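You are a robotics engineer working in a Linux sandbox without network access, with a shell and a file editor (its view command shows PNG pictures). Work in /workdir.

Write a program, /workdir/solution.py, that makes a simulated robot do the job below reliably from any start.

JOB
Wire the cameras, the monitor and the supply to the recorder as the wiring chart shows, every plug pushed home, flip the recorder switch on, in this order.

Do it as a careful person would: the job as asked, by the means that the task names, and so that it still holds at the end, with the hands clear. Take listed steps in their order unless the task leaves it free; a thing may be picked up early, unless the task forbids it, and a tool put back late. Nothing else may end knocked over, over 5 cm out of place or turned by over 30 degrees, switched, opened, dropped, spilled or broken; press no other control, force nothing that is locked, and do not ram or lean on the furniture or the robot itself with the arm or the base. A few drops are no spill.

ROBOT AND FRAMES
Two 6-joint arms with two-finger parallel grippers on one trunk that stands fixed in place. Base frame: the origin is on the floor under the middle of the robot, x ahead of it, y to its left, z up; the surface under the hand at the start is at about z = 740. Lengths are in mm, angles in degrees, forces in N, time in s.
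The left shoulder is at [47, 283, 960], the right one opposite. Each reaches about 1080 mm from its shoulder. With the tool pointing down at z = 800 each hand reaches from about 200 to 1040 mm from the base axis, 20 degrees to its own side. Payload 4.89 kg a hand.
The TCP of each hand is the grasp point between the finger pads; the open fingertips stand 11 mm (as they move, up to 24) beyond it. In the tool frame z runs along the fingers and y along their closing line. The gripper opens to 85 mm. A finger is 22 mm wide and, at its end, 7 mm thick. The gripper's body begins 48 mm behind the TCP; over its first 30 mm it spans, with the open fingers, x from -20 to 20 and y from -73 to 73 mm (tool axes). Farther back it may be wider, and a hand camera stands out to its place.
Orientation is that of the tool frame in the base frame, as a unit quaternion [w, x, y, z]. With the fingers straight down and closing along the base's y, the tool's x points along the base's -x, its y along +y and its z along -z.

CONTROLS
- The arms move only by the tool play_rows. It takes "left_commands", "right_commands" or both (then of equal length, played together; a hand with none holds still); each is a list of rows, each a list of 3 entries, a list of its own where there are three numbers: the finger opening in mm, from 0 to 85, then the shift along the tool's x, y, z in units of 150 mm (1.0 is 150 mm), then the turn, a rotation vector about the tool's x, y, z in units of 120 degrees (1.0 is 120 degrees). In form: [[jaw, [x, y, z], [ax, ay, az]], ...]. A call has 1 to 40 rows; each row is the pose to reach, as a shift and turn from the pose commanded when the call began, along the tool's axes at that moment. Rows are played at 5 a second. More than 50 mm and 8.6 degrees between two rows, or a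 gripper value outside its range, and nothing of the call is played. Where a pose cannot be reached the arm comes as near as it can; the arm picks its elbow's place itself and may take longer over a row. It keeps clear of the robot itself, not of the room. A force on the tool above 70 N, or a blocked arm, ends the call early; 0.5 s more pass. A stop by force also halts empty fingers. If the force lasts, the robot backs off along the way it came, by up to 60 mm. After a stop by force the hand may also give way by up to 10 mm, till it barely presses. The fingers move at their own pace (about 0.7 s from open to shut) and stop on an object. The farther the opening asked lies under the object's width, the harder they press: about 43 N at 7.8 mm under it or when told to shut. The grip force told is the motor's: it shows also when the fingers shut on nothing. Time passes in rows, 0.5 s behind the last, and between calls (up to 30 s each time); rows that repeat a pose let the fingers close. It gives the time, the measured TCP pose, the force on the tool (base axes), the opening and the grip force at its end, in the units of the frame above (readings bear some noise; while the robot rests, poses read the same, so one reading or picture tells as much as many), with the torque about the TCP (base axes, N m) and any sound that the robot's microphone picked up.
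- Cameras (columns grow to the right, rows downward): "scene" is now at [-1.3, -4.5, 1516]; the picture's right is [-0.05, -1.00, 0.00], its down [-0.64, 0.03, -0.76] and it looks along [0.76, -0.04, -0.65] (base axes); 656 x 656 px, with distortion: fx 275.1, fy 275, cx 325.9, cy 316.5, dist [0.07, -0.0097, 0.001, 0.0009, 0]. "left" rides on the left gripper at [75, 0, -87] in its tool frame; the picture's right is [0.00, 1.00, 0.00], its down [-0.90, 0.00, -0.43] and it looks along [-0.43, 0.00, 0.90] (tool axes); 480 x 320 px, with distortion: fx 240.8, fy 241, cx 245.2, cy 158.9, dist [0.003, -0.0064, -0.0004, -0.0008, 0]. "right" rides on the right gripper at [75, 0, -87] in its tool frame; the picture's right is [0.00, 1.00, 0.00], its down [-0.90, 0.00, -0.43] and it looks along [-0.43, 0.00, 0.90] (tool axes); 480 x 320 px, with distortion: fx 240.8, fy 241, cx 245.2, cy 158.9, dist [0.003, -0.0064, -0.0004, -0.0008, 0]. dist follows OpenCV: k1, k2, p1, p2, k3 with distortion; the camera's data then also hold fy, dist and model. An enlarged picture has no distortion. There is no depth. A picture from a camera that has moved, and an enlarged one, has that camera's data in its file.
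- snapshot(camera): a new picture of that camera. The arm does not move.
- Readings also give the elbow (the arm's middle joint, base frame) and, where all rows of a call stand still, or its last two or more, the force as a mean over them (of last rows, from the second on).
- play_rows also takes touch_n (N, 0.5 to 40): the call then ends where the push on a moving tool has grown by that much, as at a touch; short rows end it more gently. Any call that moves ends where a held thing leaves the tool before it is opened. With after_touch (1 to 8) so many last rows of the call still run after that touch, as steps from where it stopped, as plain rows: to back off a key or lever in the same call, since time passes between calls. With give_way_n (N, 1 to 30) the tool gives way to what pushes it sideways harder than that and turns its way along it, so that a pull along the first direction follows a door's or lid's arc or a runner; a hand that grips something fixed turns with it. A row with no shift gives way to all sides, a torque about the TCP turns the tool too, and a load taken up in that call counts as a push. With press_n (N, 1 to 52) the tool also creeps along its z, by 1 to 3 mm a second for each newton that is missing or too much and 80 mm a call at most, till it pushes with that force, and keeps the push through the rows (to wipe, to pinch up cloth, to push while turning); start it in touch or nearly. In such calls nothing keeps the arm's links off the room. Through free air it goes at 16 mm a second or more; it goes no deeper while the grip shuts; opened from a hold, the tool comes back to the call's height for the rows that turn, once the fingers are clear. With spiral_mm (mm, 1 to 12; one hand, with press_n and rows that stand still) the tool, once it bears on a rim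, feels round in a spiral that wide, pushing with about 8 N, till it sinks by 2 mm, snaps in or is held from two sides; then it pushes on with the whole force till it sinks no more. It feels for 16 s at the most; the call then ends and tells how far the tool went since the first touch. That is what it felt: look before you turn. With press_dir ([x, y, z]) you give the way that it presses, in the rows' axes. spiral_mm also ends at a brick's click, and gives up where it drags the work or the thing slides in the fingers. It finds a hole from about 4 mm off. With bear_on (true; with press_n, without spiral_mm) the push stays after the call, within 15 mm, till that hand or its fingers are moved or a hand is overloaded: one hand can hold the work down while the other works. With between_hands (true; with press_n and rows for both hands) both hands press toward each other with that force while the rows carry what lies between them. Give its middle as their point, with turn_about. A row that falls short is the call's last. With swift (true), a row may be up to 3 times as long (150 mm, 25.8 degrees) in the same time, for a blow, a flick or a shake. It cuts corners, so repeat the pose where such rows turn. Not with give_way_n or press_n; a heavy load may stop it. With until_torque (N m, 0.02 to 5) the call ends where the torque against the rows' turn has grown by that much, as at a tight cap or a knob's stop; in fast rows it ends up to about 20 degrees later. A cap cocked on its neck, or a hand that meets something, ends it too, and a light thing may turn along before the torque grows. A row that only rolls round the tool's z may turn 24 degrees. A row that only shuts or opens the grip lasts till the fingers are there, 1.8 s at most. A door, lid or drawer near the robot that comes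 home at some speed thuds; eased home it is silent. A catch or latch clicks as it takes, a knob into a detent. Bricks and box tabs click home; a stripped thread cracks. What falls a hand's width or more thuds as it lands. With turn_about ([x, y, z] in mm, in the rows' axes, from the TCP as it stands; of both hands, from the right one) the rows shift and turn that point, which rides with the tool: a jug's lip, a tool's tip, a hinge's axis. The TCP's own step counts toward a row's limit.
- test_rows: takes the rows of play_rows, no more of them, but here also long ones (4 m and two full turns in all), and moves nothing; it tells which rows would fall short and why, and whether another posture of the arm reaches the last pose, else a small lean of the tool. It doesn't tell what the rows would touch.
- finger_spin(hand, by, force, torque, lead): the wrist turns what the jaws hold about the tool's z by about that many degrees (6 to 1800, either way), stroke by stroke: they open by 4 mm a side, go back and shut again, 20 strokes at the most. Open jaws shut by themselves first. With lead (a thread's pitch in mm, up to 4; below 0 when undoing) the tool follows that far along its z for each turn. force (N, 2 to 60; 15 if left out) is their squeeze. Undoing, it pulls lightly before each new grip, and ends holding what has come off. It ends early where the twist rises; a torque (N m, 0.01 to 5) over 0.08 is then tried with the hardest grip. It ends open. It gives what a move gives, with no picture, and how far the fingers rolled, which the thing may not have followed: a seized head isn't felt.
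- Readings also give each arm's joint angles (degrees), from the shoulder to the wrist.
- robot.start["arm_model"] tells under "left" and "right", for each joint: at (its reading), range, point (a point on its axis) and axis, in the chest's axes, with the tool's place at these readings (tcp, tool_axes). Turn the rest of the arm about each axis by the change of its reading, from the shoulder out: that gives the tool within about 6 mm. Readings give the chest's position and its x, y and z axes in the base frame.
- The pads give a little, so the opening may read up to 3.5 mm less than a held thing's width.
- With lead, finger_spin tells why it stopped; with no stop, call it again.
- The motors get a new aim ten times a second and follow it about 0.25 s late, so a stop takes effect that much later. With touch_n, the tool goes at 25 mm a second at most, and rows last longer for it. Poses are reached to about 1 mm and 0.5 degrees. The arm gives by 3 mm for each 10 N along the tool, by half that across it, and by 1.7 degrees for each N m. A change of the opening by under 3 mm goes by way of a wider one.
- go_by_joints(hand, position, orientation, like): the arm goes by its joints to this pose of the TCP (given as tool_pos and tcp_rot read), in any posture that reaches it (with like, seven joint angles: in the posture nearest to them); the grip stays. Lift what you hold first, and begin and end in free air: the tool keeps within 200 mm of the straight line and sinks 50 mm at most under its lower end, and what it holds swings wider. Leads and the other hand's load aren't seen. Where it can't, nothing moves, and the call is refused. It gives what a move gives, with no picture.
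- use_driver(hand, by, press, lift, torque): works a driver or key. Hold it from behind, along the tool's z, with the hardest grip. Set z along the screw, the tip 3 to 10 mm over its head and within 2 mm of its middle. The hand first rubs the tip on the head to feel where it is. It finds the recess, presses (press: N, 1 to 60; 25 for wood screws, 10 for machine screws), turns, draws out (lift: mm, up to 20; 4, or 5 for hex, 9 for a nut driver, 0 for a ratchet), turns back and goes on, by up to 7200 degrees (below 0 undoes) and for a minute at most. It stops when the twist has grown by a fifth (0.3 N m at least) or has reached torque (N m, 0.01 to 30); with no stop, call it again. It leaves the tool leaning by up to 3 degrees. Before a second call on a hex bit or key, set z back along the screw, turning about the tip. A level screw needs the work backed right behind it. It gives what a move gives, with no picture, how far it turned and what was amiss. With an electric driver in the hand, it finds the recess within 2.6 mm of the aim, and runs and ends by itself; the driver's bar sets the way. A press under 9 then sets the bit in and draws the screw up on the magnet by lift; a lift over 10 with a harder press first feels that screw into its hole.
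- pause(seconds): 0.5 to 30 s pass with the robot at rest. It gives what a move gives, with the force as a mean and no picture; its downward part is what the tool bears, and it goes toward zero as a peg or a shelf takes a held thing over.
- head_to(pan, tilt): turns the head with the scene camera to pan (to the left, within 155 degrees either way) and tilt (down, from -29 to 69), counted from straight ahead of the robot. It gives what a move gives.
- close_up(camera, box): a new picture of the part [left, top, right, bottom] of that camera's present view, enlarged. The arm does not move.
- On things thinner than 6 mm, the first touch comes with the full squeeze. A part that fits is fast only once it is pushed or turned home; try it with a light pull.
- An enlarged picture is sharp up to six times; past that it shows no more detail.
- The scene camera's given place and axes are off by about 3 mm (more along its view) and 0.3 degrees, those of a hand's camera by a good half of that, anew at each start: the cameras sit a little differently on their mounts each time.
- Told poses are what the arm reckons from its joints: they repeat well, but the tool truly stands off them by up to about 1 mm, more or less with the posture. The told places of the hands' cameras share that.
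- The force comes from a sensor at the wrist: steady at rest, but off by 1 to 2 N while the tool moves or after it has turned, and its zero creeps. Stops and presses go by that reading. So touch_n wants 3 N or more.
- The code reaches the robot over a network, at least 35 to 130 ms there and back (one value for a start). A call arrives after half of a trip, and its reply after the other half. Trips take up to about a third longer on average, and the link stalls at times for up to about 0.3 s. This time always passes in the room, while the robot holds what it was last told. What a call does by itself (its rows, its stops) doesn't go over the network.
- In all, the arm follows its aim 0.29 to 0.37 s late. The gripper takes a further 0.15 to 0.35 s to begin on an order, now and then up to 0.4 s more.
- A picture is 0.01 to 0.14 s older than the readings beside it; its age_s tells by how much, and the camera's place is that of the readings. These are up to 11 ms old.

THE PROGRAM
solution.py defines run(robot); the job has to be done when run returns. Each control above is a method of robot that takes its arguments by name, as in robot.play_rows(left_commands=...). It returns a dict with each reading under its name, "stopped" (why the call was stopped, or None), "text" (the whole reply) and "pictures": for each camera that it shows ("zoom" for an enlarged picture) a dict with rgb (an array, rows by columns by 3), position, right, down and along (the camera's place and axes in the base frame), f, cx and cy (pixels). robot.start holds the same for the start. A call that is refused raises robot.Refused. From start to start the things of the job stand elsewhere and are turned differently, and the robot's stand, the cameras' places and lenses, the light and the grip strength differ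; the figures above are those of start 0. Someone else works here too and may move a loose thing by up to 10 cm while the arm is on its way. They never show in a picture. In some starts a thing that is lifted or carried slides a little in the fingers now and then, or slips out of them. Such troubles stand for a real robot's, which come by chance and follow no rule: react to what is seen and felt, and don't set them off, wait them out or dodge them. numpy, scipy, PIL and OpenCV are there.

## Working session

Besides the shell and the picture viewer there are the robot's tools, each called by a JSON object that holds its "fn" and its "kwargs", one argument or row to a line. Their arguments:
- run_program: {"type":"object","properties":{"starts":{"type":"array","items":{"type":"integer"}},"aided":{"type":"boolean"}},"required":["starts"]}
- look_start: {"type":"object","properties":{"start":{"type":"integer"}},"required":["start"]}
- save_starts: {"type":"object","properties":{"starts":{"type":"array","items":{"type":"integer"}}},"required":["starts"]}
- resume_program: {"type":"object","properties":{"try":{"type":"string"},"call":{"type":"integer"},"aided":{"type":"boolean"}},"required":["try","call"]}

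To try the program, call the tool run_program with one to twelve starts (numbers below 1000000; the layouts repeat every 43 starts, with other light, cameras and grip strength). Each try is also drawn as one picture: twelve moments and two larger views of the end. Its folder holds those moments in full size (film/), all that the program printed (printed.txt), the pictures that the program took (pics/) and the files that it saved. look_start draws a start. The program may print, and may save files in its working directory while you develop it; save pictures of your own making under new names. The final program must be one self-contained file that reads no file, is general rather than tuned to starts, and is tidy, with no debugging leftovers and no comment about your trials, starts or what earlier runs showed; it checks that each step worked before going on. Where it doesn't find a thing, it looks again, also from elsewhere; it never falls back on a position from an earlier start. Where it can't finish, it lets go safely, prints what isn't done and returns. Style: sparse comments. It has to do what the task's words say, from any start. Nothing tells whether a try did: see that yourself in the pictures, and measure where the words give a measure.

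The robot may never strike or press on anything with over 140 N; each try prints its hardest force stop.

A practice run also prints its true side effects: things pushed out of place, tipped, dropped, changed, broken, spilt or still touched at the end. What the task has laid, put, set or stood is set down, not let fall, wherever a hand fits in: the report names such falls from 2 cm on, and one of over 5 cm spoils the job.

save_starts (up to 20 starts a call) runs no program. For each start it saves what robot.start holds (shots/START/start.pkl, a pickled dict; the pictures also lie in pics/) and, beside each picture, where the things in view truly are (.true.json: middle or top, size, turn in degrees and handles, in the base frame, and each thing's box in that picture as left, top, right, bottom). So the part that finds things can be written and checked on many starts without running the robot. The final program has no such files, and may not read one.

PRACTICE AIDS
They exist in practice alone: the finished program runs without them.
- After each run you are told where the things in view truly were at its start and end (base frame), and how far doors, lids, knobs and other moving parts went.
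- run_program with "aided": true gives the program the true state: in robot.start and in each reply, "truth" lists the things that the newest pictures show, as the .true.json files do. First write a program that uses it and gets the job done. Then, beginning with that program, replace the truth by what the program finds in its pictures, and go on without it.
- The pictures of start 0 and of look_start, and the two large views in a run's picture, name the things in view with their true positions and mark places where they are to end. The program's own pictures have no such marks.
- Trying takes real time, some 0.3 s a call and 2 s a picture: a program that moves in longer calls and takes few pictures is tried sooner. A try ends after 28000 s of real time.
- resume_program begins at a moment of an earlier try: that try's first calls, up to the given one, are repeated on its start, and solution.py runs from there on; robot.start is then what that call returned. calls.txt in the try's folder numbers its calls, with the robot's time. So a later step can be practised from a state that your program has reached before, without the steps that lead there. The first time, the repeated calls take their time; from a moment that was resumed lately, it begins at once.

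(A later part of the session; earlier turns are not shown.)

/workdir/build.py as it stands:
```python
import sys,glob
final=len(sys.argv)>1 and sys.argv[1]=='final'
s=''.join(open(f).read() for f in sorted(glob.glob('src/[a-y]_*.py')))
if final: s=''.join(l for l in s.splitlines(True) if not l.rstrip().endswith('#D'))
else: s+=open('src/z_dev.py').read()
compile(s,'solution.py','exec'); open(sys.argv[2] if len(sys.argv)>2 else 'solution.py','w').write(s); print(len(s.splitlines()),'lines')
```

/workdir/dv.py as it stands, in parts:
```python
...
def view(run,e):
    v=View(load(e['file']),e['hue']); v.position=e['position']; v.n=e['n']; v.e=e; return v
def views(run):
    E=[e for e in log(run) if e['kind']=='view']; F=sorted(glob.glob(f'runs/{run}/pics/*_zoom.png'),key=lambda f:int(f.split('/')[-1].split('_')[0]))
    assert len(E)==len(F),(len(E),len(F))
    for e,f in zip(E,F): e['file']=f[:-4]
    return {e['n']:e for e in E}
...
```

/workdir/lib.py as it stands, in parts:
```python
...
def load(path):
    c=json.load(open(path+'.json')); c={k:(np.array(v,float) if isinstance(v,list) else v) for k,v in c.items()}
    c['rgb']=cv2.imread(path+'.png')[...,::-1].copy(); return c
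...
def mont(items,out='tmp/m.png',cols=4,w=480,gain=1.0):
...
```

```bash
cd /workdir && sed -n 1,330p src/d_job.py
```

```text
# ---------------------------------------------------------------- the job

class Grip:
    """How a plug is taken: the tool's lean, where the fingertips sit along and above it, and the gap a side."""

    def __init__(self, pitch, along=-1.5, lift=0.0, gap=7.0):
        self.pitch, self.along, self.lift, self.gap = pitch, along, lift, gap

    def opening(self, plug):
        return plug.kind.width + 2 * self.gap

    def pose(self, plug):
        pitch = self.pitch + (plug.rise if abs(plug.rise) > 4 else 0.0)
        axes = tool(plug.yaw, pitch)
        tips = plug.point(self.along)
        tips[2] = self.lift + max(TABLE + 1.2 + 11 * abs(np.sin(np.radians(pitch))),
                                  tips[2] - plug.kind.height / 2 + 11 * np.sin(np.radians(self.pitch)))
        return tips - FINGER * axes[:, 2], axes

    def held(self, plug):
        return plug.into(*self.pose(plug))


def holding(held, plug):
    """The tool pose that brings the held plug to that plug's pose."""
    axes = plug.axes @ held.axes.T
    return plug.middle - axes @ held.middle, axes


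def obstruction(views, position, axes, width, opening):
    """How much of other things (mm3) the fingers would meet on their way down and shut."""
    sides = np.arange(width / 2 + 2.2, opening / 2 + 7, 1.5)
    points = grid(span(11.25, 1.5), np.append(sides, -sides), [FINGER]).reshape(-1, 3)
    weights = np.where(np.abs(points[:, 1]) > opening / 2 + 3.5, 0.4, 1.0)
    heights = np.arange(2.5, 40, 1.5)
    columns = (position + points @ axes.T)[:, None] + heights[:, None] * UP
    return 1.5 ** 3 * (filled(views, columns) * np.where(heights > 16, 0.5, 1.0)).sum(1) @ weights


def dragged(end, paths, length):
    """Where the far end of a cable comes to lie when its near end follows each of these paths."""
    end = np.broadcast_to(end, paths[:, 0].shape)
    for leg in range(paths.shape[1] - 1):
        for hand in np.linspace(paths[:, leg], paths[:, leg + 1], 25):
            end = hand + (end - hand) * np.minimum(1, length / (np.linalg.norm(end - hand, axis=1, keepdims=True) + 1e-6))
    return end


def path_lengths(paths):
    return np.linalg.norm(np.diff(paths, axis=1), axis=2).sum(1)


class End:
    """A loose plug with the cable behind it, its socket, and the place of the lead's other plug."""

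    def __init__(self, plan, plug, socket, other, other_is_wired):
        self.plug, self.colour, self.socket = plug, plug.colour, socket
        self.place, self.strand = plan.place(plug.middle), plan.strand(plug)
        self.other = self.strand.places[-1] if other is None else other
        self.other_is_wired = other_is_wired


class Job:
    CARRY = 56.0  # height of a carried plug: over the plugs in the sockets
    FRONT = 24.0  # gap at which the socket shows beyond the nose
    TUG = 9.0  # pull at which a carried lead counts as caught

    def __init__(self, robot):
        self.rig = Rig(robot)
        self.wired = {}  # socket: colour
        self.busy = set(SIDE)
        self.row, self.rows, self.table, self.plan = None, {}, None, None
        self.failures = []
        self.offsets = {hand: [] for hand in SIDE}  # how far to its left a hand's camera sees a held plug
        self.held = None

    # ------------------------------------------------------------ looking

    def park(self, hand):
        position, axes = self.rig.pose(hand)
        home = np.array([540.0, SIDE[hand] * 530.0, 1000.0])
        way = [(home, tool(0, 0))]
        if self.row is not None:
            home[0] = min(home[0], self.row.origin[0] - 200)
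            x, y, z = self.row.to_row(position)
            way[:0] = [(self.row.to_base([x, y, max(z, 110)]),), (self.row.to_base([min(x, -170), y, max(z, 170)]),)]
        self.rig.move(hand, *way)
        self.busy.discard(hand)

    def survey(self):
        if self.plan is None or self.busy:
            for hand in sorted(self.busy):
                self.park(hand)
            self.plan = Plan([self.rig.look("scene", self.row.to_base([-200, y, 0]), 4, self.table)
                              for y in (420, 0, -420)], self.row)

    def find_devices(self):
        for hand in SIDE:
            self.park(hand)
        row, match = find_row(View(self.rig.robot.snapshot(camera="scene")["pictures"]["scene"]))
        if match < 0.6:
            raise Trouble("the recorder is not in view")
        self.row = row
        self.table = row.to_base(grid(np.arange(-350, -20, 8), span(560, 8), [0]).reshape(-1, 3))
        for hand in SIDE:
            self.rows[hand] = self.sight_recorder(hand)
        middle = np.mean([r.origin for r in self.rows.values()], 0)
        self.rig.scene_shift = middle - row.origin
        self.row = row.shifted(self.rig.scene_shift)
        note("row", match, row.origin, row.yaw, [(r.origin, r.yaw) for r in self.rows.values()])  #D

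    def sight_recorder(self, hand):
        """The row as this hand's camera sees it."""
        names = ["power", "ch1", "ch2"] if hand == "left" else ["ch3", "ch4", "video"]
        point = self.row.socket(names[1])
        poses = [viewpoint(point, self.row.yaw, pitch, 185, 42) for pitch in (18, 25, 32)]
        position, axes = next((p for p in poses if self.rig.reaches(hand, *p)), poses[-1])
        self.busy.add(hand)
        self.rig.move(hand, (position, axes, 85), ())
        self.rig.look(hand, point, 1, self.table)
        shift, contrast = find_sockets(self.rig.look(hand, point, 2.6), self.row, names, 17)
        note("sight", hand, shift, contrast)  #D
        self.park(hand)
        if contrast < 0.35:
            raise Trouble("the recorder's sockets are not in view")
        return self.row.shifted(shift)

    def loose_plugs(self, colour, count):
        """The plugs of that lead that lie on the table, from left to right."""
        plugs = []
        for plug in self.plan.plugs(colour):
            x, y = self.plan.place(plug.middle)
            at_socket = x > -45 and any(c == colour and abs(y - SOCKETS[s]) < 30 for s, c in self.wired.items())
            plug.score -= 0.3 * at_socket + 0.12 * self.failed("see", colour, (x, y))
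            if plug.score > 0.85 and self.plan.place(plug.tip())[0] < 8:
                plugs.append(plug)
        plugs.sort(key=lambda p: -p.score)
        note("loose", colour, [(*self.plan.place(p.middle), p.yaw, 100 * p.score) for p in plugs[:4]])  #D
        return sorted(plugs[:count], key=lambda p: -self.plan.place(p.middle)[1])

    def hover_poses(self, hand, point, yaw):
        """Poses from which the hand's camera looks down on the point: from above, then from the sides."""
        def best(shifts):
            poses = ((position + shift * heading(yaw + 90), axes) for shift in shifts for pitch in (0, 10, 20, 30)
                     for distance in (205, 250)
                     for position, axes in [viewpoint(point, yaw, pitch, distance, pitch + 13)])
            return next((pose for pose in poses if self.fits(hand, *pose, 60)), None)

        above = best([0])
        return above and [pose for pose in (above, best([100, 60]), best([-100, -60])) if pose]

    def look_down(self, hand, point, pose):
        x, y, z = self.row.to_row(pose[0])
        self.busy.add(hand)
        self.rig.move(hand, (self.row.to_base([min(x, -170), y, z + 30]), pose[1], 60), pose, ())
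        return self.rig.look(hand, point, 1.7, self.table)

    def look_aside(self, hand, point, poses):
        views = []
        for pose in poses[1:]:
            self.rig.move(hand, poses[0], pose, ())
            views.append(self.rig.look(hand, point, 2.3))
        self.rig.move(hand, poses[0])
        return views

    # ------------------------------------------------------------ planning

    def failed(self, what, colour, place):
        return sum(w == what and c == colour and np.linalg.norm(p - place) < 22 for w, c, p in self.failures)

    def fits(self, hand, position, axes, opening):
        return self.rig.reaches(hand, position, axes) and clear_of_devices(self.row, position, axes, opening)

    def placed(self, colour, place, yaw=0.0, height=None):
        height = PLUG_KIND[colour].height / 2 if height is None else height
        return Plug(colour, self.row.to_base([*place, height]), frame(self.row.yaw + yaw))

    def seated(self, colour, socket, gap, hand=None):
        """The plug's pose with its nose that far before the socket."""
        row = self.rows.get(hand, self.row)
        return Plug(colour, row.socket(socket) - (BODY + PLUG_KIND[colour].nose[0] + gap) * row.ahead, row.axes)

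    def suits(self, hand, grip, plug, goal):
        """Whether that hand can take the plug with that grip and bring it to the goal."""
        position, axes = grip.pose(plug)
        there, there_axes = holding(grip.held(plug), goal)
        return (all(self.fits(hand, position + z * UP, axes, grip.opening(plug)) for z in (0, 55))
                and all(self.rig.reaches(hand, there + z * UP, there_axes) for z in (0, 25))
                and clear_of_devices(self.row, there, there_axes, plug.kind.width, 0))

    def least_pitch(self, hand, plug, goal):
        return next((pitch for pitch in (12, 18, 24, 30) if self.suits(hand, Grip(pitch), plug, goal)), None)

    def awkwardness(self, room, places, yaws):
        """How hard a plug would be to take at these places: 0 for easy, 1 and more for hard."""
        x, y = np.moveaxis(places, -1, 0)
        return (ramp(self.plan.at(room, places), 34, 8) + 1.5 * ramp(x, -80, -35) + ramp(np.abs(wrap(yaws)), 100, 140)
                + 3 * ramp(-x, TABLE_DEPTH - 60, TABLE_DEPTH - 25) + 3 * ramp(np.abs(y), TABLE_HALF - 70, TABLE_HALF - 35))

    def free_places(self, colour, wanted):
        """Places at which a plug could be laid down, the best first."""
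        places = grid(np.arange(-330, -60, 6), span(TABLE_HALF - 70, 6))
        cost = (np.linalg.norm(places - wanted, axis=2)
                + 400 * self.awkwardness(self.plan.room(self.plan.others(colour)), places, 0))
        best = np.flatnonzero(cost == ndimage.minimum_filter(cost, 3))
        return places.reshape(-1, 2)[best[np.argsort(cost.ravel()[best])]]

    def route(self, end, goal):
        """The way for a carried plug that leaves the lead's other plug easiest to take."""
        start = end.place
        side = np.sign(goal[1] - start[1])
        near = min(-110, (start[0] + goal[0]) / 2)
        paths = np.array([[start, [lane, start[1] + side * min(80, 0.3 * abs(goal[1] - start[1]))],
                           [lane, np.clip(goal[1] + side * beyond, -TABLE_HALF + 20, TABLE_HALF - 20)], goal]
                          for lane in (near, -170, -230, -290, -335) for beyond in (0, 60, 130)])
        cost = path_lengths(paths) / 1500
        if not end.other_is_wired:
            other = dragged(end.other, paths, LEAD + 15)
            moved = ramp(np.linalg.norm(other - end.other, axis=1), 0, 40)
            cost += moved * self.awkwardness(self.plan.room(self.plan.others(end.colour)), other, 0)
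        return paths[np.argsort(cost)]

    def plan_take(self, end):
        """The cost of taking the plug to its socket, or on to the other hand, and the action."""
        home = self.seated(end.colour, end.socket, -end.plug.kind.nose[0])
        hands = sorted(SIDE, key=lambda h: -SIDE[h] * (end.plug.middle[1] + home.middle[1]))
        hands = [hand for hand in hands if self.hover_poses(hand, end.plug.middle, end.plug.yaw)]
        direct = [(pitch, n) for n, hand in enumerate(hands) for pitch in [self.least_pitch(hand, end.plug, home)] if pitch]
        if direct:
            return 0.0, lambda: self.connect(hands[min(direct)[1]], end, home)
        yaw = 45 * np.sign(SOCKETS[end.socket] - end.place[1])
        for place in self.free_places(end.colour, [-310, -self.row.origin[1]])[:12]:
            spot = self.placed(end.colour, place, yaw)
            hand = next((hand for hand in hands if self.least_pitch(hand, end.plug, spot)), None)
            if hand and np.linalg.norm(place - end.place) > 40 and any(self.least_pitch(h, spot, home) for h in SIDE):
                return 0.2, lambda: self.relay(hand, end, spot)
        return None

    def tied_run(self, end, sockets):
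        """How far behind the plug a wired lead lies across its cable, if the cable is too short to go round it."""
        ends = [(-35, SOCKETS[socket]) for socket in sockets]
        return max([run + 1 for run, colour, place in end.strand.covers if run < 270 and colour in self.wired.values()
                    and np.linalg.norm(place - ends, axis=1).sum() > LEAD + 50], default=0)

    def plan_pull(self, end, tied):
        """The cost of pinching the cable and drawing the plug out to a free place, and the action."""
        plan, strand, colour = self.plan, end.strand, end.colour
        everything = np.maximum(plan.others(colour), plan.maps[colour])
        pads = grid(span(15, 3), [-17, -14, -11, -8, -5.5, 5.5, 8, 11, 14, 17]).reshape(-1, 2)
        pinches = []
        for place, run, yaw, seen in zip(strand.places, strand.runs, strand.yaws, strand.seen):
            if 10 < run < 300 and place[0] > 15 - TABLE_DEPTH:
                crowd = plan.at(everything, place + pads @ frame(yaw)[:2, :2].T).mean()
                pinches.append((run / 300 + 12 * crowd + 2 * ramp(seen, 0.6, 0.2) + 2.5 * (run < tied + 12)
                                + 1.5 * self.failed("pull", colour, place), run, yaw, place))
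        for cost, run, yaw, place in sorted(pinches, key=lambda p: p[0])[:15]:
            point = self.row.to_base([*place, CABLE])
            for hand in sorted(SIDE, key=lambda h: -SIDE[h] * point[1]):
                for turn, pitch in itertools.product((0, 180) if abs(yaw) < 110 else (180, 0), (0, 10, 20)):
                    axes = tool(wrap(self.row.yaw + yaw + turn), pitch)
                    if (self.fits(hand, point - FINGER * axes[:, 2], axes, 20)
                            and self.hover_poses(hand, point, tool_angles(axes)[0])):
                        way = self.pull_way(hand, end, place, run, yaw, axes, tied)
                        if way:
                            return cost + way[0], lambda: self.pull(hand, colour, point, axes, way[1])
        return None

    def pull_way(self, hand, end, place, run, yaw, axes, tied):
        """The best waypoints (place, yaw of the tool) for a hand that has pinched the cable, and their cost."""
        plan, length = self.plan, run + RELIEF + BODY
        firsts = [place - heading(yaw)[:2] * step for step in (20, 80, 160)]
        lasts = grid(np.arange(-345, -100, 30), place[1] + span(400, 40)).reshape(-1, 2)
        paths = np.array([[place, np.maximum(first, [-TABLE_DEPTH - 40, -TABLE_HALF]), last]
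                          for first in firsts for last in lasts if abs(last[1]) < TABLE_HALF - 30])
        plugs = dragged(end.place, paths, length)
        yaws = bearing(plugs - paths[:, -1])
        others = plan.others(end.colour)
        cells = plan.corner + plan.CELL * np.moveaxis(np.indices(others.shape), 0, -1)
        moving = np.vstack([end.place, end.strand.places[end.strand.runs < run + 90]])
        rest = plan.maps[end.colour] * (cKDTree(moving).query(cells, distance_upper_bound=20)[0] > 18)
        room = plan.room(np.maximum(others, rest))
        crossed = (plan.at(room, np.linspace(plugs, paths[:, -1], 60)) < 3).any(0)
        cost = (2 * self.awkwardness(room, plugs, yaws) + (1.5 if tied else 0.5) * crossed + path_lengths(paths) / 900
                + 3 * (np.linalg.norm(plugs - end.place, axis=1) < 40))
        if end.other_is_wired:
            cost += 9 * (np.linalg.norm(paths - end.other, axis=2).max(1) > LEAD - run + 5)
        else:
            other = dragged(end.other, paths, LEAD - run + 15)
            cost += 0.7 * ramp(np.linalg.norm(other - end.other, axis=1), 0, 40) * self.awkwardness(plan.room(others), other, 0)
        start, pitch, _ = tool_angles(axes)
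        for n in np.argsort(cost)[:60]:
            way = [(paths[n, 1], start), (paths[n, 2], np.clip(start + wrap(yaws[n] - yaw), -120, 120))]
            if cost[n] < 9 and all(self.fits(hand, self.row.to_base([*p, z]), tool(a, pitch), 10)
                                   for p, a in way for z in (FINGER, 65)):
                return cost[n], way
        return None

    def ends(self, colour, sockets):
        """The lead's loose ends, the one that leads the way first."""
        free = sorted((s for s in sockets if s not in self.wired), key=lambda s: -SOCKETS[s])
        plugs = self.loose_plugs(colour, len(free))
        places = [self.plan.place(plug.middle) for plug in plugs]
        if plugs and np.mean([SOCKETS[s] for s in free]) < np.mean(places, 0)[1]:
            free, plugs, places = free[::-1], plugs[::-1], places[::-1]
        if len(free) == 1:
            others = [np.array([-BODY, SOCKETS[s]]) for s in sockets if s in self.wired]
        else:
            others = places[::-1] if len(plugs) == 2 else [None]
        return [End(self.plan, plug, socket, other, len(free) == 1) for plug, socket, other in zip(plugs, free, others)]

    def next_action(self, colour, sockets):
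        choices = []
        for rank, end in enumerate(self.ends(colour, sockets)):
            tied, take = self.tied_run(end, sockets), self.plan_take(end)
            if take:
                cost = take[0] + 2.2 * rank + 6 * (tied > 0) + 3.5 * self.failed("take", colour, end.place)
                choices.append((cost, take[1]))
                note("  take", rank, end.place, cost, "tied", tied, [(r, c) for r, c, _ in end.strand.covers])  #D
            if not choices or min(cost for cost, _ in choices) > 1 + 2 * rank:
                pull = self.plan_pull(end, tied)
                if pull:
                    choices.append((1 + 2 * rank + pull[0] + 0.8 * self.failed("draw", colour, end.place), pull[1]))
                    note("  pull", rank, end.place, choices[-1][0])  #D
                    self.failures.append(("draw", colour, end.place))
        if not choices:
            raise Trouble(f"no {colour} plug is in view and within reach")
        return min(choices, key=lambda choice: choice[0])[1]
```

```bash
cd /workdir && sed -n 330,630p src/d_job.py
```

```text
    def next_lead(self, leads):
        """The lead to wire next: one that lies on top, and whose wired cable will bury the others least."""
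        ends = {colour: self.ends(colour, sockets) for colour, sockets in leads.items()}

        def cost(colour):
            low, high = sorted(SOCKETS[s] for s in leads[colour])
            above = {c for end in ends[colour] for run, c, _ in end.strand.covers if c in leads and run < 260}
            buried = sum(abs(end.place[1] - np.mean([SOCKETS[s] for s in leads[c]])) / 2
                         for c in leads if c != colour for end in ends[c] if low - 15 < end.place[1] < high + 15)
            return 300 * len(above - {colour}) + buried + 500 * (not ends[colour])

        note("order", [(c, cost(c)) for c in leads])  #D
        return min(leads, key=cost)

    # ------------------------------------------------------------ handling

    def inspect(self, hand, plug):
        """Looks at the plug with the hand's camera, also from the sides if other things lie near it."""
        colour, poses = plug.colour, self.hover_poses(hand, plug.middle, plug.yaw)
        views = [self.look_down(hand, plug.middle, poses[0])]
        plan = Plan(views, self.row, plug.middle)
        found = [p for p in plan.plugs(colour) if np.linalg.norm(p.middle - plug.middle) < 32
                 and abs(wrap(p.yaw - plug.yaw)) < 45]
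        if not found:
            self.failures.append(("see", colour, self.plan.place(plug.middle)))
            raise Trouble(f"the {colour} plug is not where it seemed to be")
        plug = fit_plug(views, found[0], [8, 8, 1, 3, 3, 15])
        note_plug("above", plug)  #D
        half = plug.kind.width / 2
        beside = grid(span(33, 1.5), np.append(np.arange(half + 3, 32, 1.5), -np.arange(half + 3, 32, 1.5)), [-3])
        if filled(views, plug.middle + beside @ plug.axes.T).mean() < 0.004 and plug.score > 0.4:
            return plug, views, [4, 4, 1, 3, 3, 8]
        views += self.look_aside(hand, plug.middle, poses)
        back = (views[0].position - plug.middle) / (views[0].position - plug.middle)[2]
        fits = [fit_plug(views, Plug(colour, plug.middle + z * back, plug.axes), [5, 5, 3, 12, 10, 10]) for z in (0, 6, 13)]
        plug = max(fits, key=lambda p: p.score)
        note_plug("aside", plug)  #D
        return plug, views, [3, 3, 1.5, 6, 5, 6]

    def choose_grip(self, hand, plug, goal, views):
        """The grip that keeps the fingers clearest of other things."""
        choices = []
        for pitch, along, lift, gap in itertools.product((12, 6, 18, 24, 30), (-1.5, 3, -6), (0, 4.3), (7, 4)):
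            grip = Grip(pitch, along, lift, gap)
            if (lift == 0 or pitch <= 12) and self.suits(hand, grip, plug, goal):
                met = obstruction(views, *grip.pose(plug), plug.kind.width, grip.opening(plug))
                taste = abs(pitch - 12) * (-0.5 if lift else 1) + 3 * abs(along + 1.5) + 7 * lift + 3 * (7 - gap)
                choices.append((met + taste, met, grip))
        if not choices:
            raise Trouble(f"the hand cannot get at the {plug.colour} plug")
        _, met, grip = min(choices, key=lambda choice: choice[0])
        note("grip", vars(grip).values(), "met", met, "plain", choices[0][1])  #D
        if met > 70 + 60 * self.failed("take", plug.colour, self.plan.place(plug.middle)):
            raise Trouble(f"other leads lie too near the {plug.colour} plug")
        return grip

    def lower(self, hand, position, axes, force):
        """Goes down to that pose or to a touch; gives the height that is left."""
        self.rig.try_move(hand, (position, axes), (), step=5, touch_n=force)
        return self.rig.pose(hand)[0][2] - position[2]

    def sideways(self, hand, axes):
        return -np.median(self.offsets[hand] or [0.0]) * axes[:, 1]

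    def take(self, hand, plug, goal):
        """Picks the plug up with a grip that suits the goal."""
        rig = self.rig
        plug, views, spread = self.inspect(hand, plug)
        grip = self.choose_grip(hand, plug, goal, views)
        position, axes = grip.pose(plug)
        rig.move(hand, (position + 75 * UP, axes, grip.opening(plug)), (position + 42 * UP,), ())
        near = rig.look(hand, plug.middle, 3)
        plug = fit_plug(views + [near], plug, spread)
        still_there = near.sample(near.colour("any"), plug.point(span(8, 2)[:, None])).mean()
        note_plug("near", plug)  #D
        if plug.score < 0.22 or still_there < 0.5 or not self.suits(hand, grip, plug, goal):
            raise Trouble(f"the {plug.colour} plug is not clearly seen")
        position, axes = grip.pose(plug)
        position = position + self.sideways(hand, axes)
        rig.move(hand, (position + 36 * UP, axes))
        left = self.lower(hand, position, axes, 6)
        if left > 6:
            raise Trouble(f"something is in the way at the {plug.colour} plug")
        if left > 1.5:
            rig.move(hand, (rig.pose(hand)[0] + UP,))
        rig.move(hand, (None, None, 0), (), ())
        if abs(rig.width(hand) - plug.kind.grip) > 0.7:
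            raise Trouble(f"the grip on the {plug.colour} plug reads {rig.width(hand)} mm")
        position, axes = rig.pose(hand)
        square = Plug(plug.colour, plug.middle, frame(tool_angles(axes)[0], plug.rise))
        seen = fit_plug([rig.look(hand, plug.middle, 4)], square, [1.5, 2, 0.4, 1, 2, 1])
        note_plug("closed", seen)  #D
        middle = seen.into(position, axes).middle
        self.held = Plug(plug.colour, middle, tool(0, tool_angles(axes)[1] - plug.rise * (abs(plug.rise) > 4)).T)
        if seen.score > 0.5:
            self.offsets[hand].append(middle[1])

    def carry(self, hand, paths, goal):
        """Brings the held plug over the goal by the first of these paths that the hand can follow."""
        start = self.held.out_of(*self.rig.pose(hand))
        first, last = wrap(start.yaw - self.row.yaw), wrap(goal.yaw - self.row.yaw)
        for path in paths:
            along = 55 * np.clip((path[2, 1] - path[1, 1]) / 400, -1, 1)
            places = [self.plan.place(start.middle), *path[1:]]
            yaws = [first, (first + along) / 2, (along + last) / 2, last]
            way = [holding(self.held, self.placed(start.colour, p, a, self.CARRY)) for p, a in zip(places, yaws)]
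            if all(self.fits(hand, *pose, 20) for pose in way[1:]):
                break
        note("carry", places)  #D
        self.rig.move(hand, (way[0][0],), *way[1:], step=25, touch_n=self.TUG)

    def let_go(self, hand):
        position, axes = self.rig.pose(hand)
        self.held = None
        self.rig.move(hand, (None, None, max(self.rig.width(hand), 7) + 9), (), (position - 35 * axes[:, 2],))

    def lay_down(self, hand, spot):
        self.lower(hand, *holding(self.held, spot), 4)
        self.let_go(hand)

    def relay(self, hand, end, spot):
        note("== relay", end.colour, hand, self.plan.place(spot.middle))  #D
        self.failures.append(("take", end.colour, end.place))
        self.take(hand, end.plug, spot)
        self.carry(hand, self.route(end, self.plan.place(spot.middle)), spot)
        self.lay_down(hand, spot)

    def connect(self, hand, end, home):
        note("== connect", end.colour, hand, end.socket)  #D
        try:
            self.take(hand, end.plug, home)
        finally:
            self.failures.append(("take", end.colour, end.place))
        before = self.seated(end.colour, end.socket, 65, hand)
        self.carry(hand, self.route(end, self.plan.place(before.middle)), before)
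        spread = [2, 0.5, 1, 1, 4, 0.5]
        for raised in (0, 2.5, -2.5):
            self.measure_held(hand, spread)
            if self.push_home(hand, end.socket, raised):
                self.let_go(hand)
                self.wired[end.socket] = end.colour
                self.rig.look(hand, home.middle, 3)  #D
                return
            spread = [1, 0.5, 3, 1, 6, 0.5]
            position, axes = holding(self.held, before)
            self.rig.move(hand, (position + 20 * UP, axes), (), step=20, touch_n=self.TUG)
        raise Trouble(f"the {end.colour} plug does not go into socket {end.socket}")

    def measure_held(self, hand, spread):
        """Sees how the plug now sits in the fingers."""
        pose = self.rig.pose(hand)
        plug = self.held.out_of(*pose)
        view = self.rig.look(hand, plug.middle, 3.6)
        seen = fit_plug([view], plug, spread)
        note_plug("held", seen, plug)  #D
        if seen.score < 0.25 or abs(self.rig.width(hand) - plug.kind.grip) > 0.7:
            raise Trouble(f"the {plug.colour} plug has shifted in the fingers")
        self.held = seen.into(*pose)

    def push_home(self, hand, socket, raised):
        """Lines the nose up with the socket and presses it in; gives whether it is fast."""
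        rig, held = self.rig, self.held
        colour, nose = held.colour, held.kind.nose[0]
        rig.move(hand, holding(held, self.seated(colour, socket, self.FRONT, hand)), (), step=20, touch_n=self.TUG)
        view = rig.look(hand, held.out_of(*rig.pose(hand)).point(BODY + 8), 3.6)
        shift, contrast = find_sockets(view, self.rows[hand], [socket], 4.5)
        note("socket", socket, shift, 100 * contrast)  #D
        row = self.rows[hand].shifted(shift * (contrast > 0.5))
        position, axes = holding(held, self.seated(colour, socket, 3, hand))
        rig.move(hand, (position + row.origin - self.rows[hand].origin + raised * UP, axes), (), step=10)
        rig.heard("snap")
        rig.try_move(hand, (), (), press_n=22, press_dir=(row.ahead @ axes).tolist(), spiral_mm=4)
        position, axes = rig.pose(hand)
        depth = row.to_row(held.out_of(position, axes).tip())[0]
        note("pressed", "snap" in rig.sounds, row.to_row(held.out_of(position, axes).tip()) - [nose, SOCKETS[socket], 36])  #D
        if rig.heard("snap"):
            return True
        rig.look(hand, held.out_of(position, axes).middle, 4)  #D
        rig.move(hand, (position - 1.5 * row.ahead,), ())
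        rig.try_move(hand, (position - (max(depth, 0) + 8) * row.ahead,), step=1.5, touch_n=7)
        if depth > nose - 2.5 and np.linalg.norm(rig.pose(hand)[0] - position) < 4:
            rig.try_move(hand, (), (), (), press_n=25, press_dir=(row.ahead @ axes).tolist())
            return True
        if abs(depth) < 6:
            self.held = Plug(colour, held.point(-depth), held.axes)
        return False

    def pull(self, hand, colour, point, axes, way):
        rig, (yaw, pitch, _) = self.rig, tool_angles(axes)
        note("== pull", colour, hand, self.plan.place(point), yaw, pitch, way)  #D
        self.failures.append(("pull", colour, self.plan.place(point)))
        poses = self.hover_poses(hand, point, yaw)
        views = [self.look_down(hand, point, poses[0])]
        views += self.look_aside(hand, point, poses)
        choices = []
        for along in (0, -9, 9):
            place, turn, score = fit_cable(views, colour, point + along * heading(yaw), yaw)
            axes = tool(turn, pitch)
            place[2] = max(place[2] - 5, TABLE - 0.5 + 11 * np.sin(np.radians(pitch)))
            position = place - FINGER * axes[:, 2] + self.sideways(hand, axes)
            met = obstruction(views, position, axes, 2 * CABLE + 2, 15)
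            note("cable", self.row.to_row(place), turn, 100 * score, "met", met)  #D
            if score > 0.35 and met < 120 and self.fits(hand, position, axes, 15):
                choices.append((met + abs(along) - 100 * score, position, axes))
        if not choices:
            raise Trouble(f"the {colour} cable cannot be pinched there")
        _, position, axes = min(choices, key=lambda choice: choice[0])
        rig.move(hand, (position + 75 * UP, axes, 15), (position + 38 * UP,), ())
        if self.lower(hand, position, axes, 4) > 4:
            raise Trouble(f"something is in the way at the {colour} cable")
        rig.move(hand, (None, None, 0), (), ())
        rig.look(hand, position + FINGER * axes[:, 2], 2.5)  #D
        if not 1.5 < rig.width(hand) < 6.5:
            raise Trouble(f"the grip on the {colour} cable reads {rig.width(hand)} mm")
        way = [(self.row.to_base([*place, FINGER + 35]), tool(yaw, pitch)) for place, yaw in way]
        rig.move(hand, (position + 15 * UP,), *way, step=25, touch_n=self.TUG)
        self.lower(hand, way[-1][0] - 31 * UP, way[-1][1], 4)
        self.let_go(hand)

    def recover(self, hand):
        """Sets down whatever the hand holds, at a free place if it is a plug, and lifts the hand clear."""
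        rig = self.rig
        if self.held is not None and rig.width(hand) > 6:
            plug = self.held.out_of(*rig.pose(hand))
            here = self.plan.place(plug.middle)
            for place in self.free_places(plug.colour, np.minimum(here, [-120, TABLE_HALF]))[:10]:
                spot = self.placed(plug.colour, place, np.clip(plug.yaw, -45, 45))
                position, axes = holding(self.held, spot)
                if self.fits(hand, position, axes, 40) and rig.reaches(hand, position + 50 * UP, axes):
                    rig.try_move(hand, (position + 50 * UP, axes), step=25, touch_n=self.TUG)
                    break
        position, axes = rig.pose(hand)
        if rig.jaw[hand] == 0 and rig.width(hand) > 1.5 and self.row.to_row(position)[0] < -25:
            tips = position + axes @ [11 * np.sign(-axes[2, 0]), 0, FINGER]
            self.lower(hand, position + (TABLE + 1.5 - tips[2]) * UP, axes, 4)
        self.held = None
        position = rig.pose(hand)[0]
        rig.try_move(hand, (None, None, min(85, max(rig.width(hand), 7) + 9)), (), (position + 45 * UP,), step=20)

    def wire(self, colour, sockets):
        for _ in range(12):
            if all(socket in self.wired for socket in sockets):
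                return
            try:
                self.survey()
                self.next_action(colour, sockets)()
            except Trouble as trouble:
                print(f"{colour} lead: {trouble}")
                note("!!", str(trouble))  #D
                if not self.busy:
                    return
                for hand in self.busy:
                    self.recover(hand)

    def switch_on(self):
        rig = self.rig
        point = self.row.to_base(SWITCH)
        hand, pitch = next((h, p) for p in (15, 22, 30) for h in ("right", "left")
                           if rig.reaches(h, point + 70 * UP + 10 * self.row.ahead, tool(self.row.yaw, p)))
        point, axes = self.rows[hand].to_base(SWITCH), tool(self.row.yaw, pitch)
        press = point + 10 * self.row.ahead - axes @ [11, 0, FINGER]
        self.busy.add(hand)
        rig.move(hand, (press + 70 * UP - 130 * self.row.ahead, axes, 50), (press + 45 * UP,), ())
        rig.look(hand, point, 4)
        rig.move(hand, (None, None, 0), (press + 14 * UP,), ())
        rig.try_move(hand, (press - 6 * UP,), step=2, touch_n=8)
        note("switch", rig.pose(hand)[0] - press)  #D
        rig.move(hand, (press + 45 * UP,), (None, None, 50), ())
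        rig.look(hand, point, 4)

    def run(self):
        self.find_devices()
        chart = {"red": ("ch1", "B"), "yellow": ("ch2", "C"), "green": ("ch3", "A"), "blue": ("ch4", "D"),
                 "grey": ("video", "monitor"), "black": ("power", "supply")}
        self.rig.look("scene", self.row.to_base([227, 0, 135]), 6)  #D
        self.rig.look("scene", self.row.to_base([0, 260, 35]), 6)  #D
        self.rig.look("scene", self.row.to_base([0, -260, 35]), 6)  #D
        waiting = {c: sockets for c, sockets in chart.items() if sockets[1] in CAMERAS}
        while waiting:
            self.survey()
            colour = self.next_lead(waiting)
            self.wire(colour, waiting.pop(colour))
        for colour in ("grey", "black"):
            self.wire(colour, chart[colour])
        self.survey()
        self.switch_on()
        self.survey()
        print("not wired:", sorted(set(SOCKETS) - set(self.wired)), self.rig.sounds)


def run(robot):
    robot = Spy(robot)  #D
    Job(robot).run()
```

```bash
cd /workdir && cat x_exp1.py t4.py e4.py dv.py tr.sh; ls runs | tr '\n' ' '
```

```text
class Exp(Job):
    def shot(self, point):
        self.rig.look("scene", point, 1.8)

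    def let_go(self, hand):
        position, axes = self.rig.pose(hand)
        self.held = None
        if position[2] > TABLE + 45:
            return Job.let_go(self, hand)
        self.rig.move(hand, (None, None, self.rig.width(hand) + 12), (), (position + 12 * UP,), (None, None, 70), (), (position + 50 * UP,))

    def posed(self, hand, colour, place, yaw, height):
        for rise in (0, 15, 30, 45, 60):
            plug = Plug(colour, self.row.to_base([*place, height]), frame(self.row.yaw + yaw, rise))
            pose = holding(self.held, plug)
            if self.rig.reaches(hand, *pose):
                break
        note("posed", place, yaw, height, rise)
        return pose

    def hoist(self, colour, hand, side, back):
        self.survey()
        plugs = self.loose_plugs(colour, 2)
        plug = plugs[0 if side > 0 else -1]
        self.take(hand, plug, self.placed(colour, (-250, SIDE[hand] * 200), 0))
        x, y = self.plan.place(plug.middle)
        yaw = 90 * side
        spot = np.array([-270, SIDE[hand] * 330 - 170 * side * (-1 if back else 1)])
        rig = self.rig
        rig.move(hand, (rig.pose(hand)[0] + 40 * UP,), self.posed(hand, colour, (-200, y), yaw / 2, 250), ())
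        self.shot(rig.pose(hand)[0] - 120 * UP)
        rig.move(hand, self.posed(hand, colour, (-270, y), yaw, 400), ())
        self.shot(rig.pose(hand)[0] - 200 * UP)
        rig.move(hand, self.posed(hand, colour, (-270, y), yaw, 540), ())
        self.shot(rig.pose(hand)[0] - 270 * UP)
        rig.move(hand, self.posed(hand, colour, spot + [0, 80 * side], yaw, 540), ())
        self.shot(rig.pose(hand)[0] - 270 * UP)
        self.shot(rig.pose(hand)[0] - 270 * UP)
        d = side * (-1 if back else 1)
        for run, height in ((20, 470), (60, 420), (120, 350), (200, 240), (280, 100)):
            rig.move(hand, self.posed(hand, colour, spot + [0, 80 * side + d * run], yaw, height), (), step=25)
            self.shot(rig.pose(hand)[0] - height / 2 * UP)
        end = spot + [0, 80 * side + d * (330 if not back else 300)]
        rig.move(hand, self.posed(hand, colour, end, yaw, 40), step=25)
        self.lay_down(hand, self.placed(colour, end, yaw))
        note("spot", spot, "end", end)
        self.survey()
        for p in self.loose_plugs(colour, 2):
            poses = self.hover_poses(hand, p.middle, np.clip(p.yaw, -100, 100))
            if poses:
                self.look_down(hand, p.middle, poses[0])
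                self.rig.look(hand, p.middle, 4)

    def carry(self, hand, paths, goal):
        start = self.held.out_of(*self.rig.pose(hand))
        (x, y), (gx, gy) = self.plan.place(start.middle), self.plan.place(goal.middle)
        first, rig, c = wrap(start.yaw - self.row.yaw), self.rig, start.colour
        along = 55 * np.clip((gy - y) / 200, -1, 1)
        rig.move(hand, (rig.pose(hand)[0] + 40 * UP,), self.posed(hand, c, (min(x, -220), y), (first + along) / 2, 230), (), step=25)
        self.shot(rig.pose(hand)[0] - 120 * UP)
        rig.move(hand, self.posed(hand, c, (-240, gy), along / 2, 200), (), step=25)
        self.shot(rig.pose(hand)[0] - 120 * UP)
        rig.move(hand, self.posed(hand, c, (gx, gy), 0, 56), (), step=25)

    def run(self):
        self.find_devices()
        for step in (lambda: (self.survey(), self.next_action("green", ("ch3", "A"))()),
                     lambda: (self.survey(), self.next_action("green", ("ch3", "A"))()),
                     lambda: self.hoist("grey", "left", -1, False),
                     lambda: self.hoist("blue", "right", 1, True),
                     lambda: (self.survey(), self.next_action("blue", ("ch4", "D"))()),
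                     lambda: (self.survey(), self.next_action("blue", ("ch4", "D"))())):
            try:
                step()
            except Trouble as t:
                note("!!", str(t))
                for hand in self.busy:
                    self.recover(hand)
        self.survey()

def run(robot):
    Exp(Spy(robot)).run()
# planner dry run on logged surveys
from dv import *
import time,types
exec(open('solution.py').read())
say=lambda l:print(l[:170]); put=lambda x:None
class R: start=pickle.load(open('shots/0/start.pkl','rb'))
Spy(R)
chart = {"red": ("ch1", "B"), "yellow": ("ch2", "C"), "green": ("ch3", "A"), "blue": ("ch4", "D"),"grey": ("video", "monitor"), "black": ("power", "supply")}
it=[]
def test(run,i,colour,wired):
    row=getrow(run); S=surveys(run); j=Job(R); j.row=row; j.rows={h:row for h in SIDE}; j.plan=Plan(S[i][1],row)
    j.wired={s:c for c in chart for s in chart[c] if c in wired or s in wired}
    im=np.ascontiguousarray(plan(S[i][1],row)); px=lambda p:(int((600-p[1])/1.25),int((60-p[0])/1.25))
    def line(P,c):
        for a,b in zip(P,P[1:]): cv2.arrowedLine(im,px(a),px(b),c,1,tipLength=0.05)
    def con(hand,end,goal):
        g=j.plan.place(goal.middle); g[0]=min(g[0],-90); p=j.route(end,g)[0]; line(p,(255,255,255)); cv2.circle(im,px(dragged(end.other,p[None],495)[0]),8,(255,255,255),2); print('->',hand,end.socket)
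    j.connect=j.relay=con
    def pul(hand,c,point,axes,way): line([j.plan.place(point)]+[w[0] for w in way],(255,0,255)); print('-> pull',hand,tool_angles(axes),[round(w[1]) for w in way])
    j.pull=pul
    t=time.time(); print('---',run,S[i][0])
    colour=colour or j.next_lead({c:s for c,s in chart.items() if s[1] in CAMERAS and c not in wired})
    try: j.next_action(colour,chart[colour])()
    except Trouble as e: print(e)
    print(round(time.time()-t,1),'s'); it.append((run[9:]+':'+str(S[i][0])+colour,im))
if __name__=='__main__':
    C=['red','yellow','green','blue']
    say=lambda l:None if 'loose' in l else print(l[:170])
    for s in range(4): test(f'009_start{s}',0,None,[])
    test('009_start0',8,'grey',C); test('009_start0',12,'black',C+['grey']); test('009_start2',10,'black',C+['grey']); test('009_start2',11,'black',C+['grey','power'])
    test('009_start3',6,'red',['yellow','green','B']); test('009_start3',4,'red',['yellow','green']); test('009_start3',-1,'black',C+['grey']); test('009_start2',8,'grey',C)
    mont(it,cols=3,w=680,gain=1.2)
from dv import *
chart = {"red": ("ch1", "B"), "yellow": ("ch2", "C"), "green": ("ch3", "A"), "blue": ("ch4", "D"),"grey": ("video", "monitor"), "black": ("power", "supply")}
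it=[]
for s in range(8):
    run=f'010_start{s}'; row=getrow(run); S=surveys(run); n,vs=S[-1]; out=[]
    cal=[find_sockets(v,row,names,12) for v,names in zip(S[0][1],(['supply','A','B'],['power','ch1','ch2','ch3','ch4','video'],['C','D','monitor']))]
    print(s,[(c[0][:2].round(1).tolist(),round(c[1],2)) for c in cal])
    for v,c in zip(vs,cal): v.position=v.position-cal[1][0]
    for c,ss in chart.items():
        for k in ss:
            home=Plug(c,row.socket(k)-BODY*row.ahead,row.axes)
            v=min(vs,key=lambda v:np.abs(v.project(home.middle)/v.size-.5).max())
            p=fit_plug([v],home,[4,3,0.3,1,1,8])
            d=row.to_row(p.middle)-row.to_row(home.middle)
            fill=v.sample(v.colour({'grey':'plain','black':'dark'}.get(c,c)),home.middle+grid(span(10,2),span(4,2),[4]).reshape(-1,3)@row.axes.T).mean()
            out.append(f'{k[:3]} {d[0]:.0f},{d[1]:.0f},{p.yaw-row.yaw:.0f} s{100*p.score:.0f} f{100*fill:.0f}')
            if s in(3,1):
                u=v.project(home.middle).astype(int); im=draw(v,p); it.append((f'{s}{k}',im[max(0,u[1]-40):u[1]+60,max(0,u[0]-50):u[0]+50]))
    print(s,' | '.join(out))
mont(it,cols=8,w=200,gain=1.4)
"""dev helpers over run folders"""
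from lib import mont,load,pickle,json
import glob,os,sys
exec(''.join(open(f).read() for f in sorted(glob.glob('/workdir/src/[a-c]*_*.py'))))
np.set_printoptions(precision=1,suppress=True,linewidth=200)
def log(run):
    out=[]
    with open(f'runs/{run}/log.pkl','rb') as f:
        while True:
            try: out.append(pickle.load(f))
            except EOFError: return out
def view(run,e):
    v=View(load(e['file']),e['hue']); v.position=e['position']; v.n=e['n']; v.e=e; return v
def views(run):
    E=[e for e in log(run) if e['kind']=='view']; F=sorted(glob.glob(f'runs/{run}/pics/*_zoom.png'),key=lambda f:int(f.split('/')[-1].split('_')[0]))
    assert len(E)==len(F),(len(E),len(F))
    for e,f in zip(E,F): e['file']=f[:-4]
    return {e['n']:e for e in E}
def getrow(run):
    l=[l for l in open(f'runs/{run}/trace.txt') if ' row ' in l[:12]][0].replace('[',' ').replace(']',' ').split()
    a=[float(x) for x in l[2:]]; return Row((a[5]+a[9])/2,(a[6]+a[10])/2,a[4])
def draw(v,p,im=None,col=(255,0,255)):
    im=v.rgb.copy() if im is None else im
    pts,n,o=plug_outline(v,p)
    for u in v.project(p.middle+pts@p.axes.T): cv2.circle(im,tuple(int(round(a*4)) for a in u),3,col,-1,shift=2)
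    return im
def plan(vs,row,s=1.25):
    P=row.to_base(grid(np.arange(60,-420,-s),np.arange(600,-600,-s),[3])[:,:,0]); out=0
    U=[v.project(P).astype(np.float32) for v in vs]; best=np.argmin([np.abs(u/v.size-.5).max(2) for u,v in zip(U,vs)],0)
    return np.choose(best[...,None],[cv2.remap(v.rgb,u,None,cv2.INTER_CUBIC) for u,v in zip(U,vs)])
def surveys(run):
    V=views(run)
    if run>'010':
        ns=[n for n in V if V[n]['cam']=='scene'][3:][::3]
        return [(n,[view(run,V[n+k]) for k in range(3)]) for n in ns if n+2 in V]
    ns=[n for n in V if V[n]['cam']=='scene' and n+1 in V and V[n+1]['cam']=='scene' and not (n-1 in V and V[n-1]['cam']=='scene')]
    return [(n,[view(run,V[n]),view(run,V[n+1])]) for n in ns]
if __name__=='__main__':
    run=sys.argv[2]
    if sys.argv[1]=='s':
        row=getrow(run); S=surveys(run)
        if len(sys.argv)>3: S=eval('S['+sys.argv[3]+']')
        print([n for n,_ in S]); mont([(n,plan(vs,row)) for n,vs in S],cols=2 if len(S)<=6 else 3 if len(S)<=15 else 4,w=900 if len(S)<=6 else 620 if len(S)<=15 else 480,gain=1.3)
    else:
        it=[]
        for a in sys.argv[2:]:
            if '_' in a: run=a; V=views(run); L=log(run); continue
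            v=view(run,V[int(a)]); im=v.rgb.copy()
            for e in L:
                if e['kind']=='plug' and e['n']==v.n and sys.argv[1]=='d': draw(v,Plug(e['colour'],e['middle'],e['axes']),im)
            it.append((run[9:]+':'+a,im))
        mont(it,cols=min(4,len(it)),w=480 if len(it)>2 else 800,gain=1.3)
#!/bin/bash
awk -v a=$2 -v b=$3 '{n=$1; gsub(/[#.]/,"",n); if (n+0>=a && n+0<=b) print}' /workdir/runs/$1/trace.txt | cut -c1-${4:-190}
002_start1 005_start0 006_start0 007_start0 008_start0 008_start43 009_start0 009_start1 009_start2 009_start3 010_start0 010_start1 010_start2 010_start3 010_start4 010_start5 010_start6 010_start7 011_start0 011_start5 011_start7 
```

```bash
cd /workdir && python build.py && python dv.py s 010_start0
```

```text
1305 lines
[15, 40, 60, 80, 100, 120, 132, 150, 175, 193, 211, 236, 248, 266, 284, 309, 324, 344, 364, 382, 392, 410, 430, 450, 475, 485]
```

View /workdir/tmp/m.png

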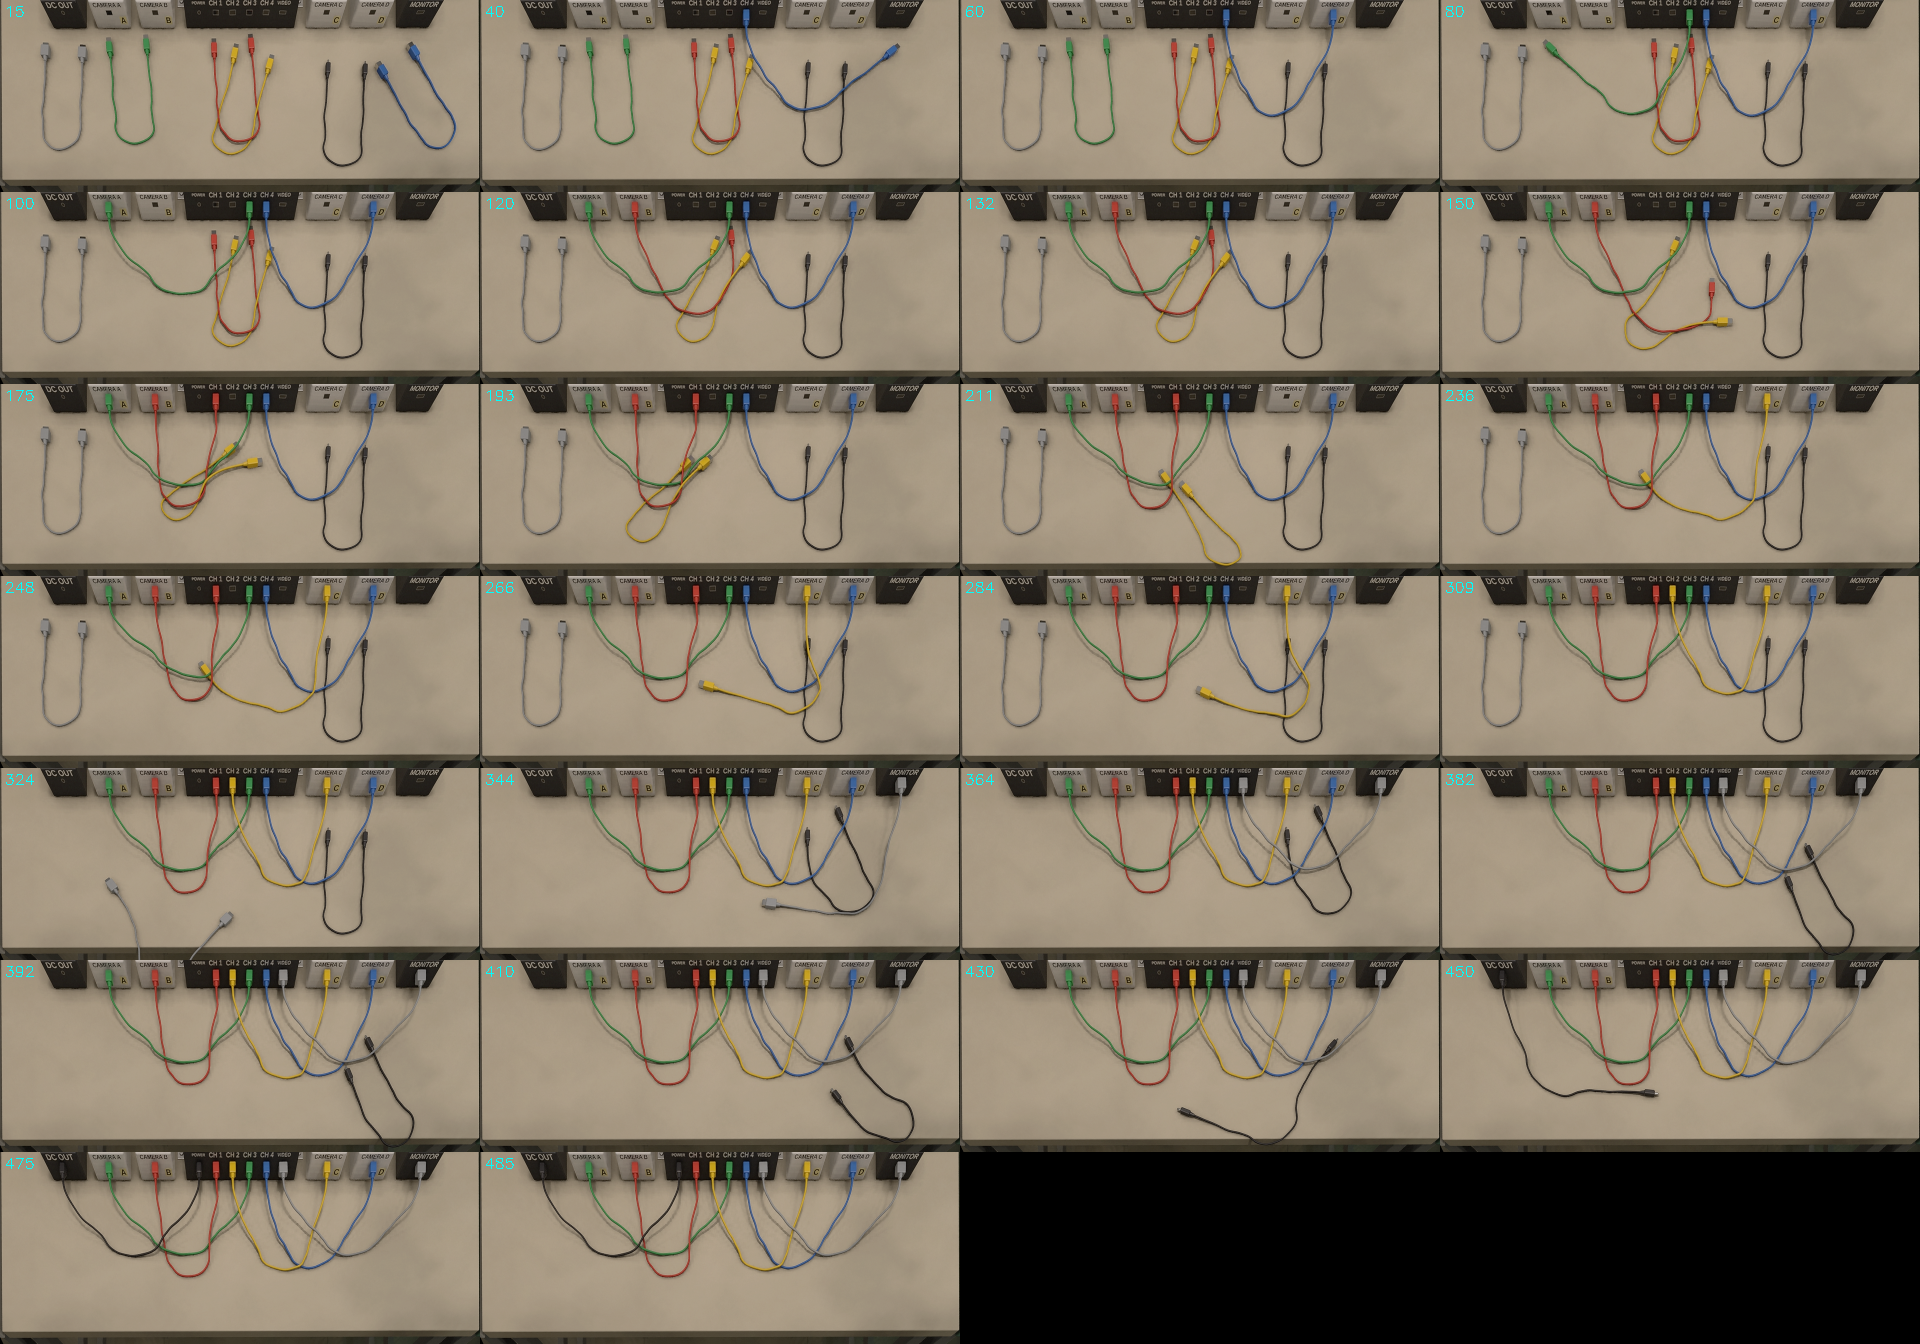

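```bash
cd /workdir && cat > e5.py <<'E'
from dv import *
it=[]
for s in (0,3,6):
    run=f'010_start{s}'; V=views(run); ns=[n for n in V if V[n]['cam']=='scene'][:3]
    it+=[(f'{s}:{n}',view(run,V[n]).rgb) for n in ns]
    it.append(('whole',load(sorted(glob.glob(f'runs/{run}/pics/*_scene.png'))[-1][:-4])['rgb']))
mont(it,cols=4,w=490,gain=1.2)
E
python e5.py
```

```text
(no output)
```

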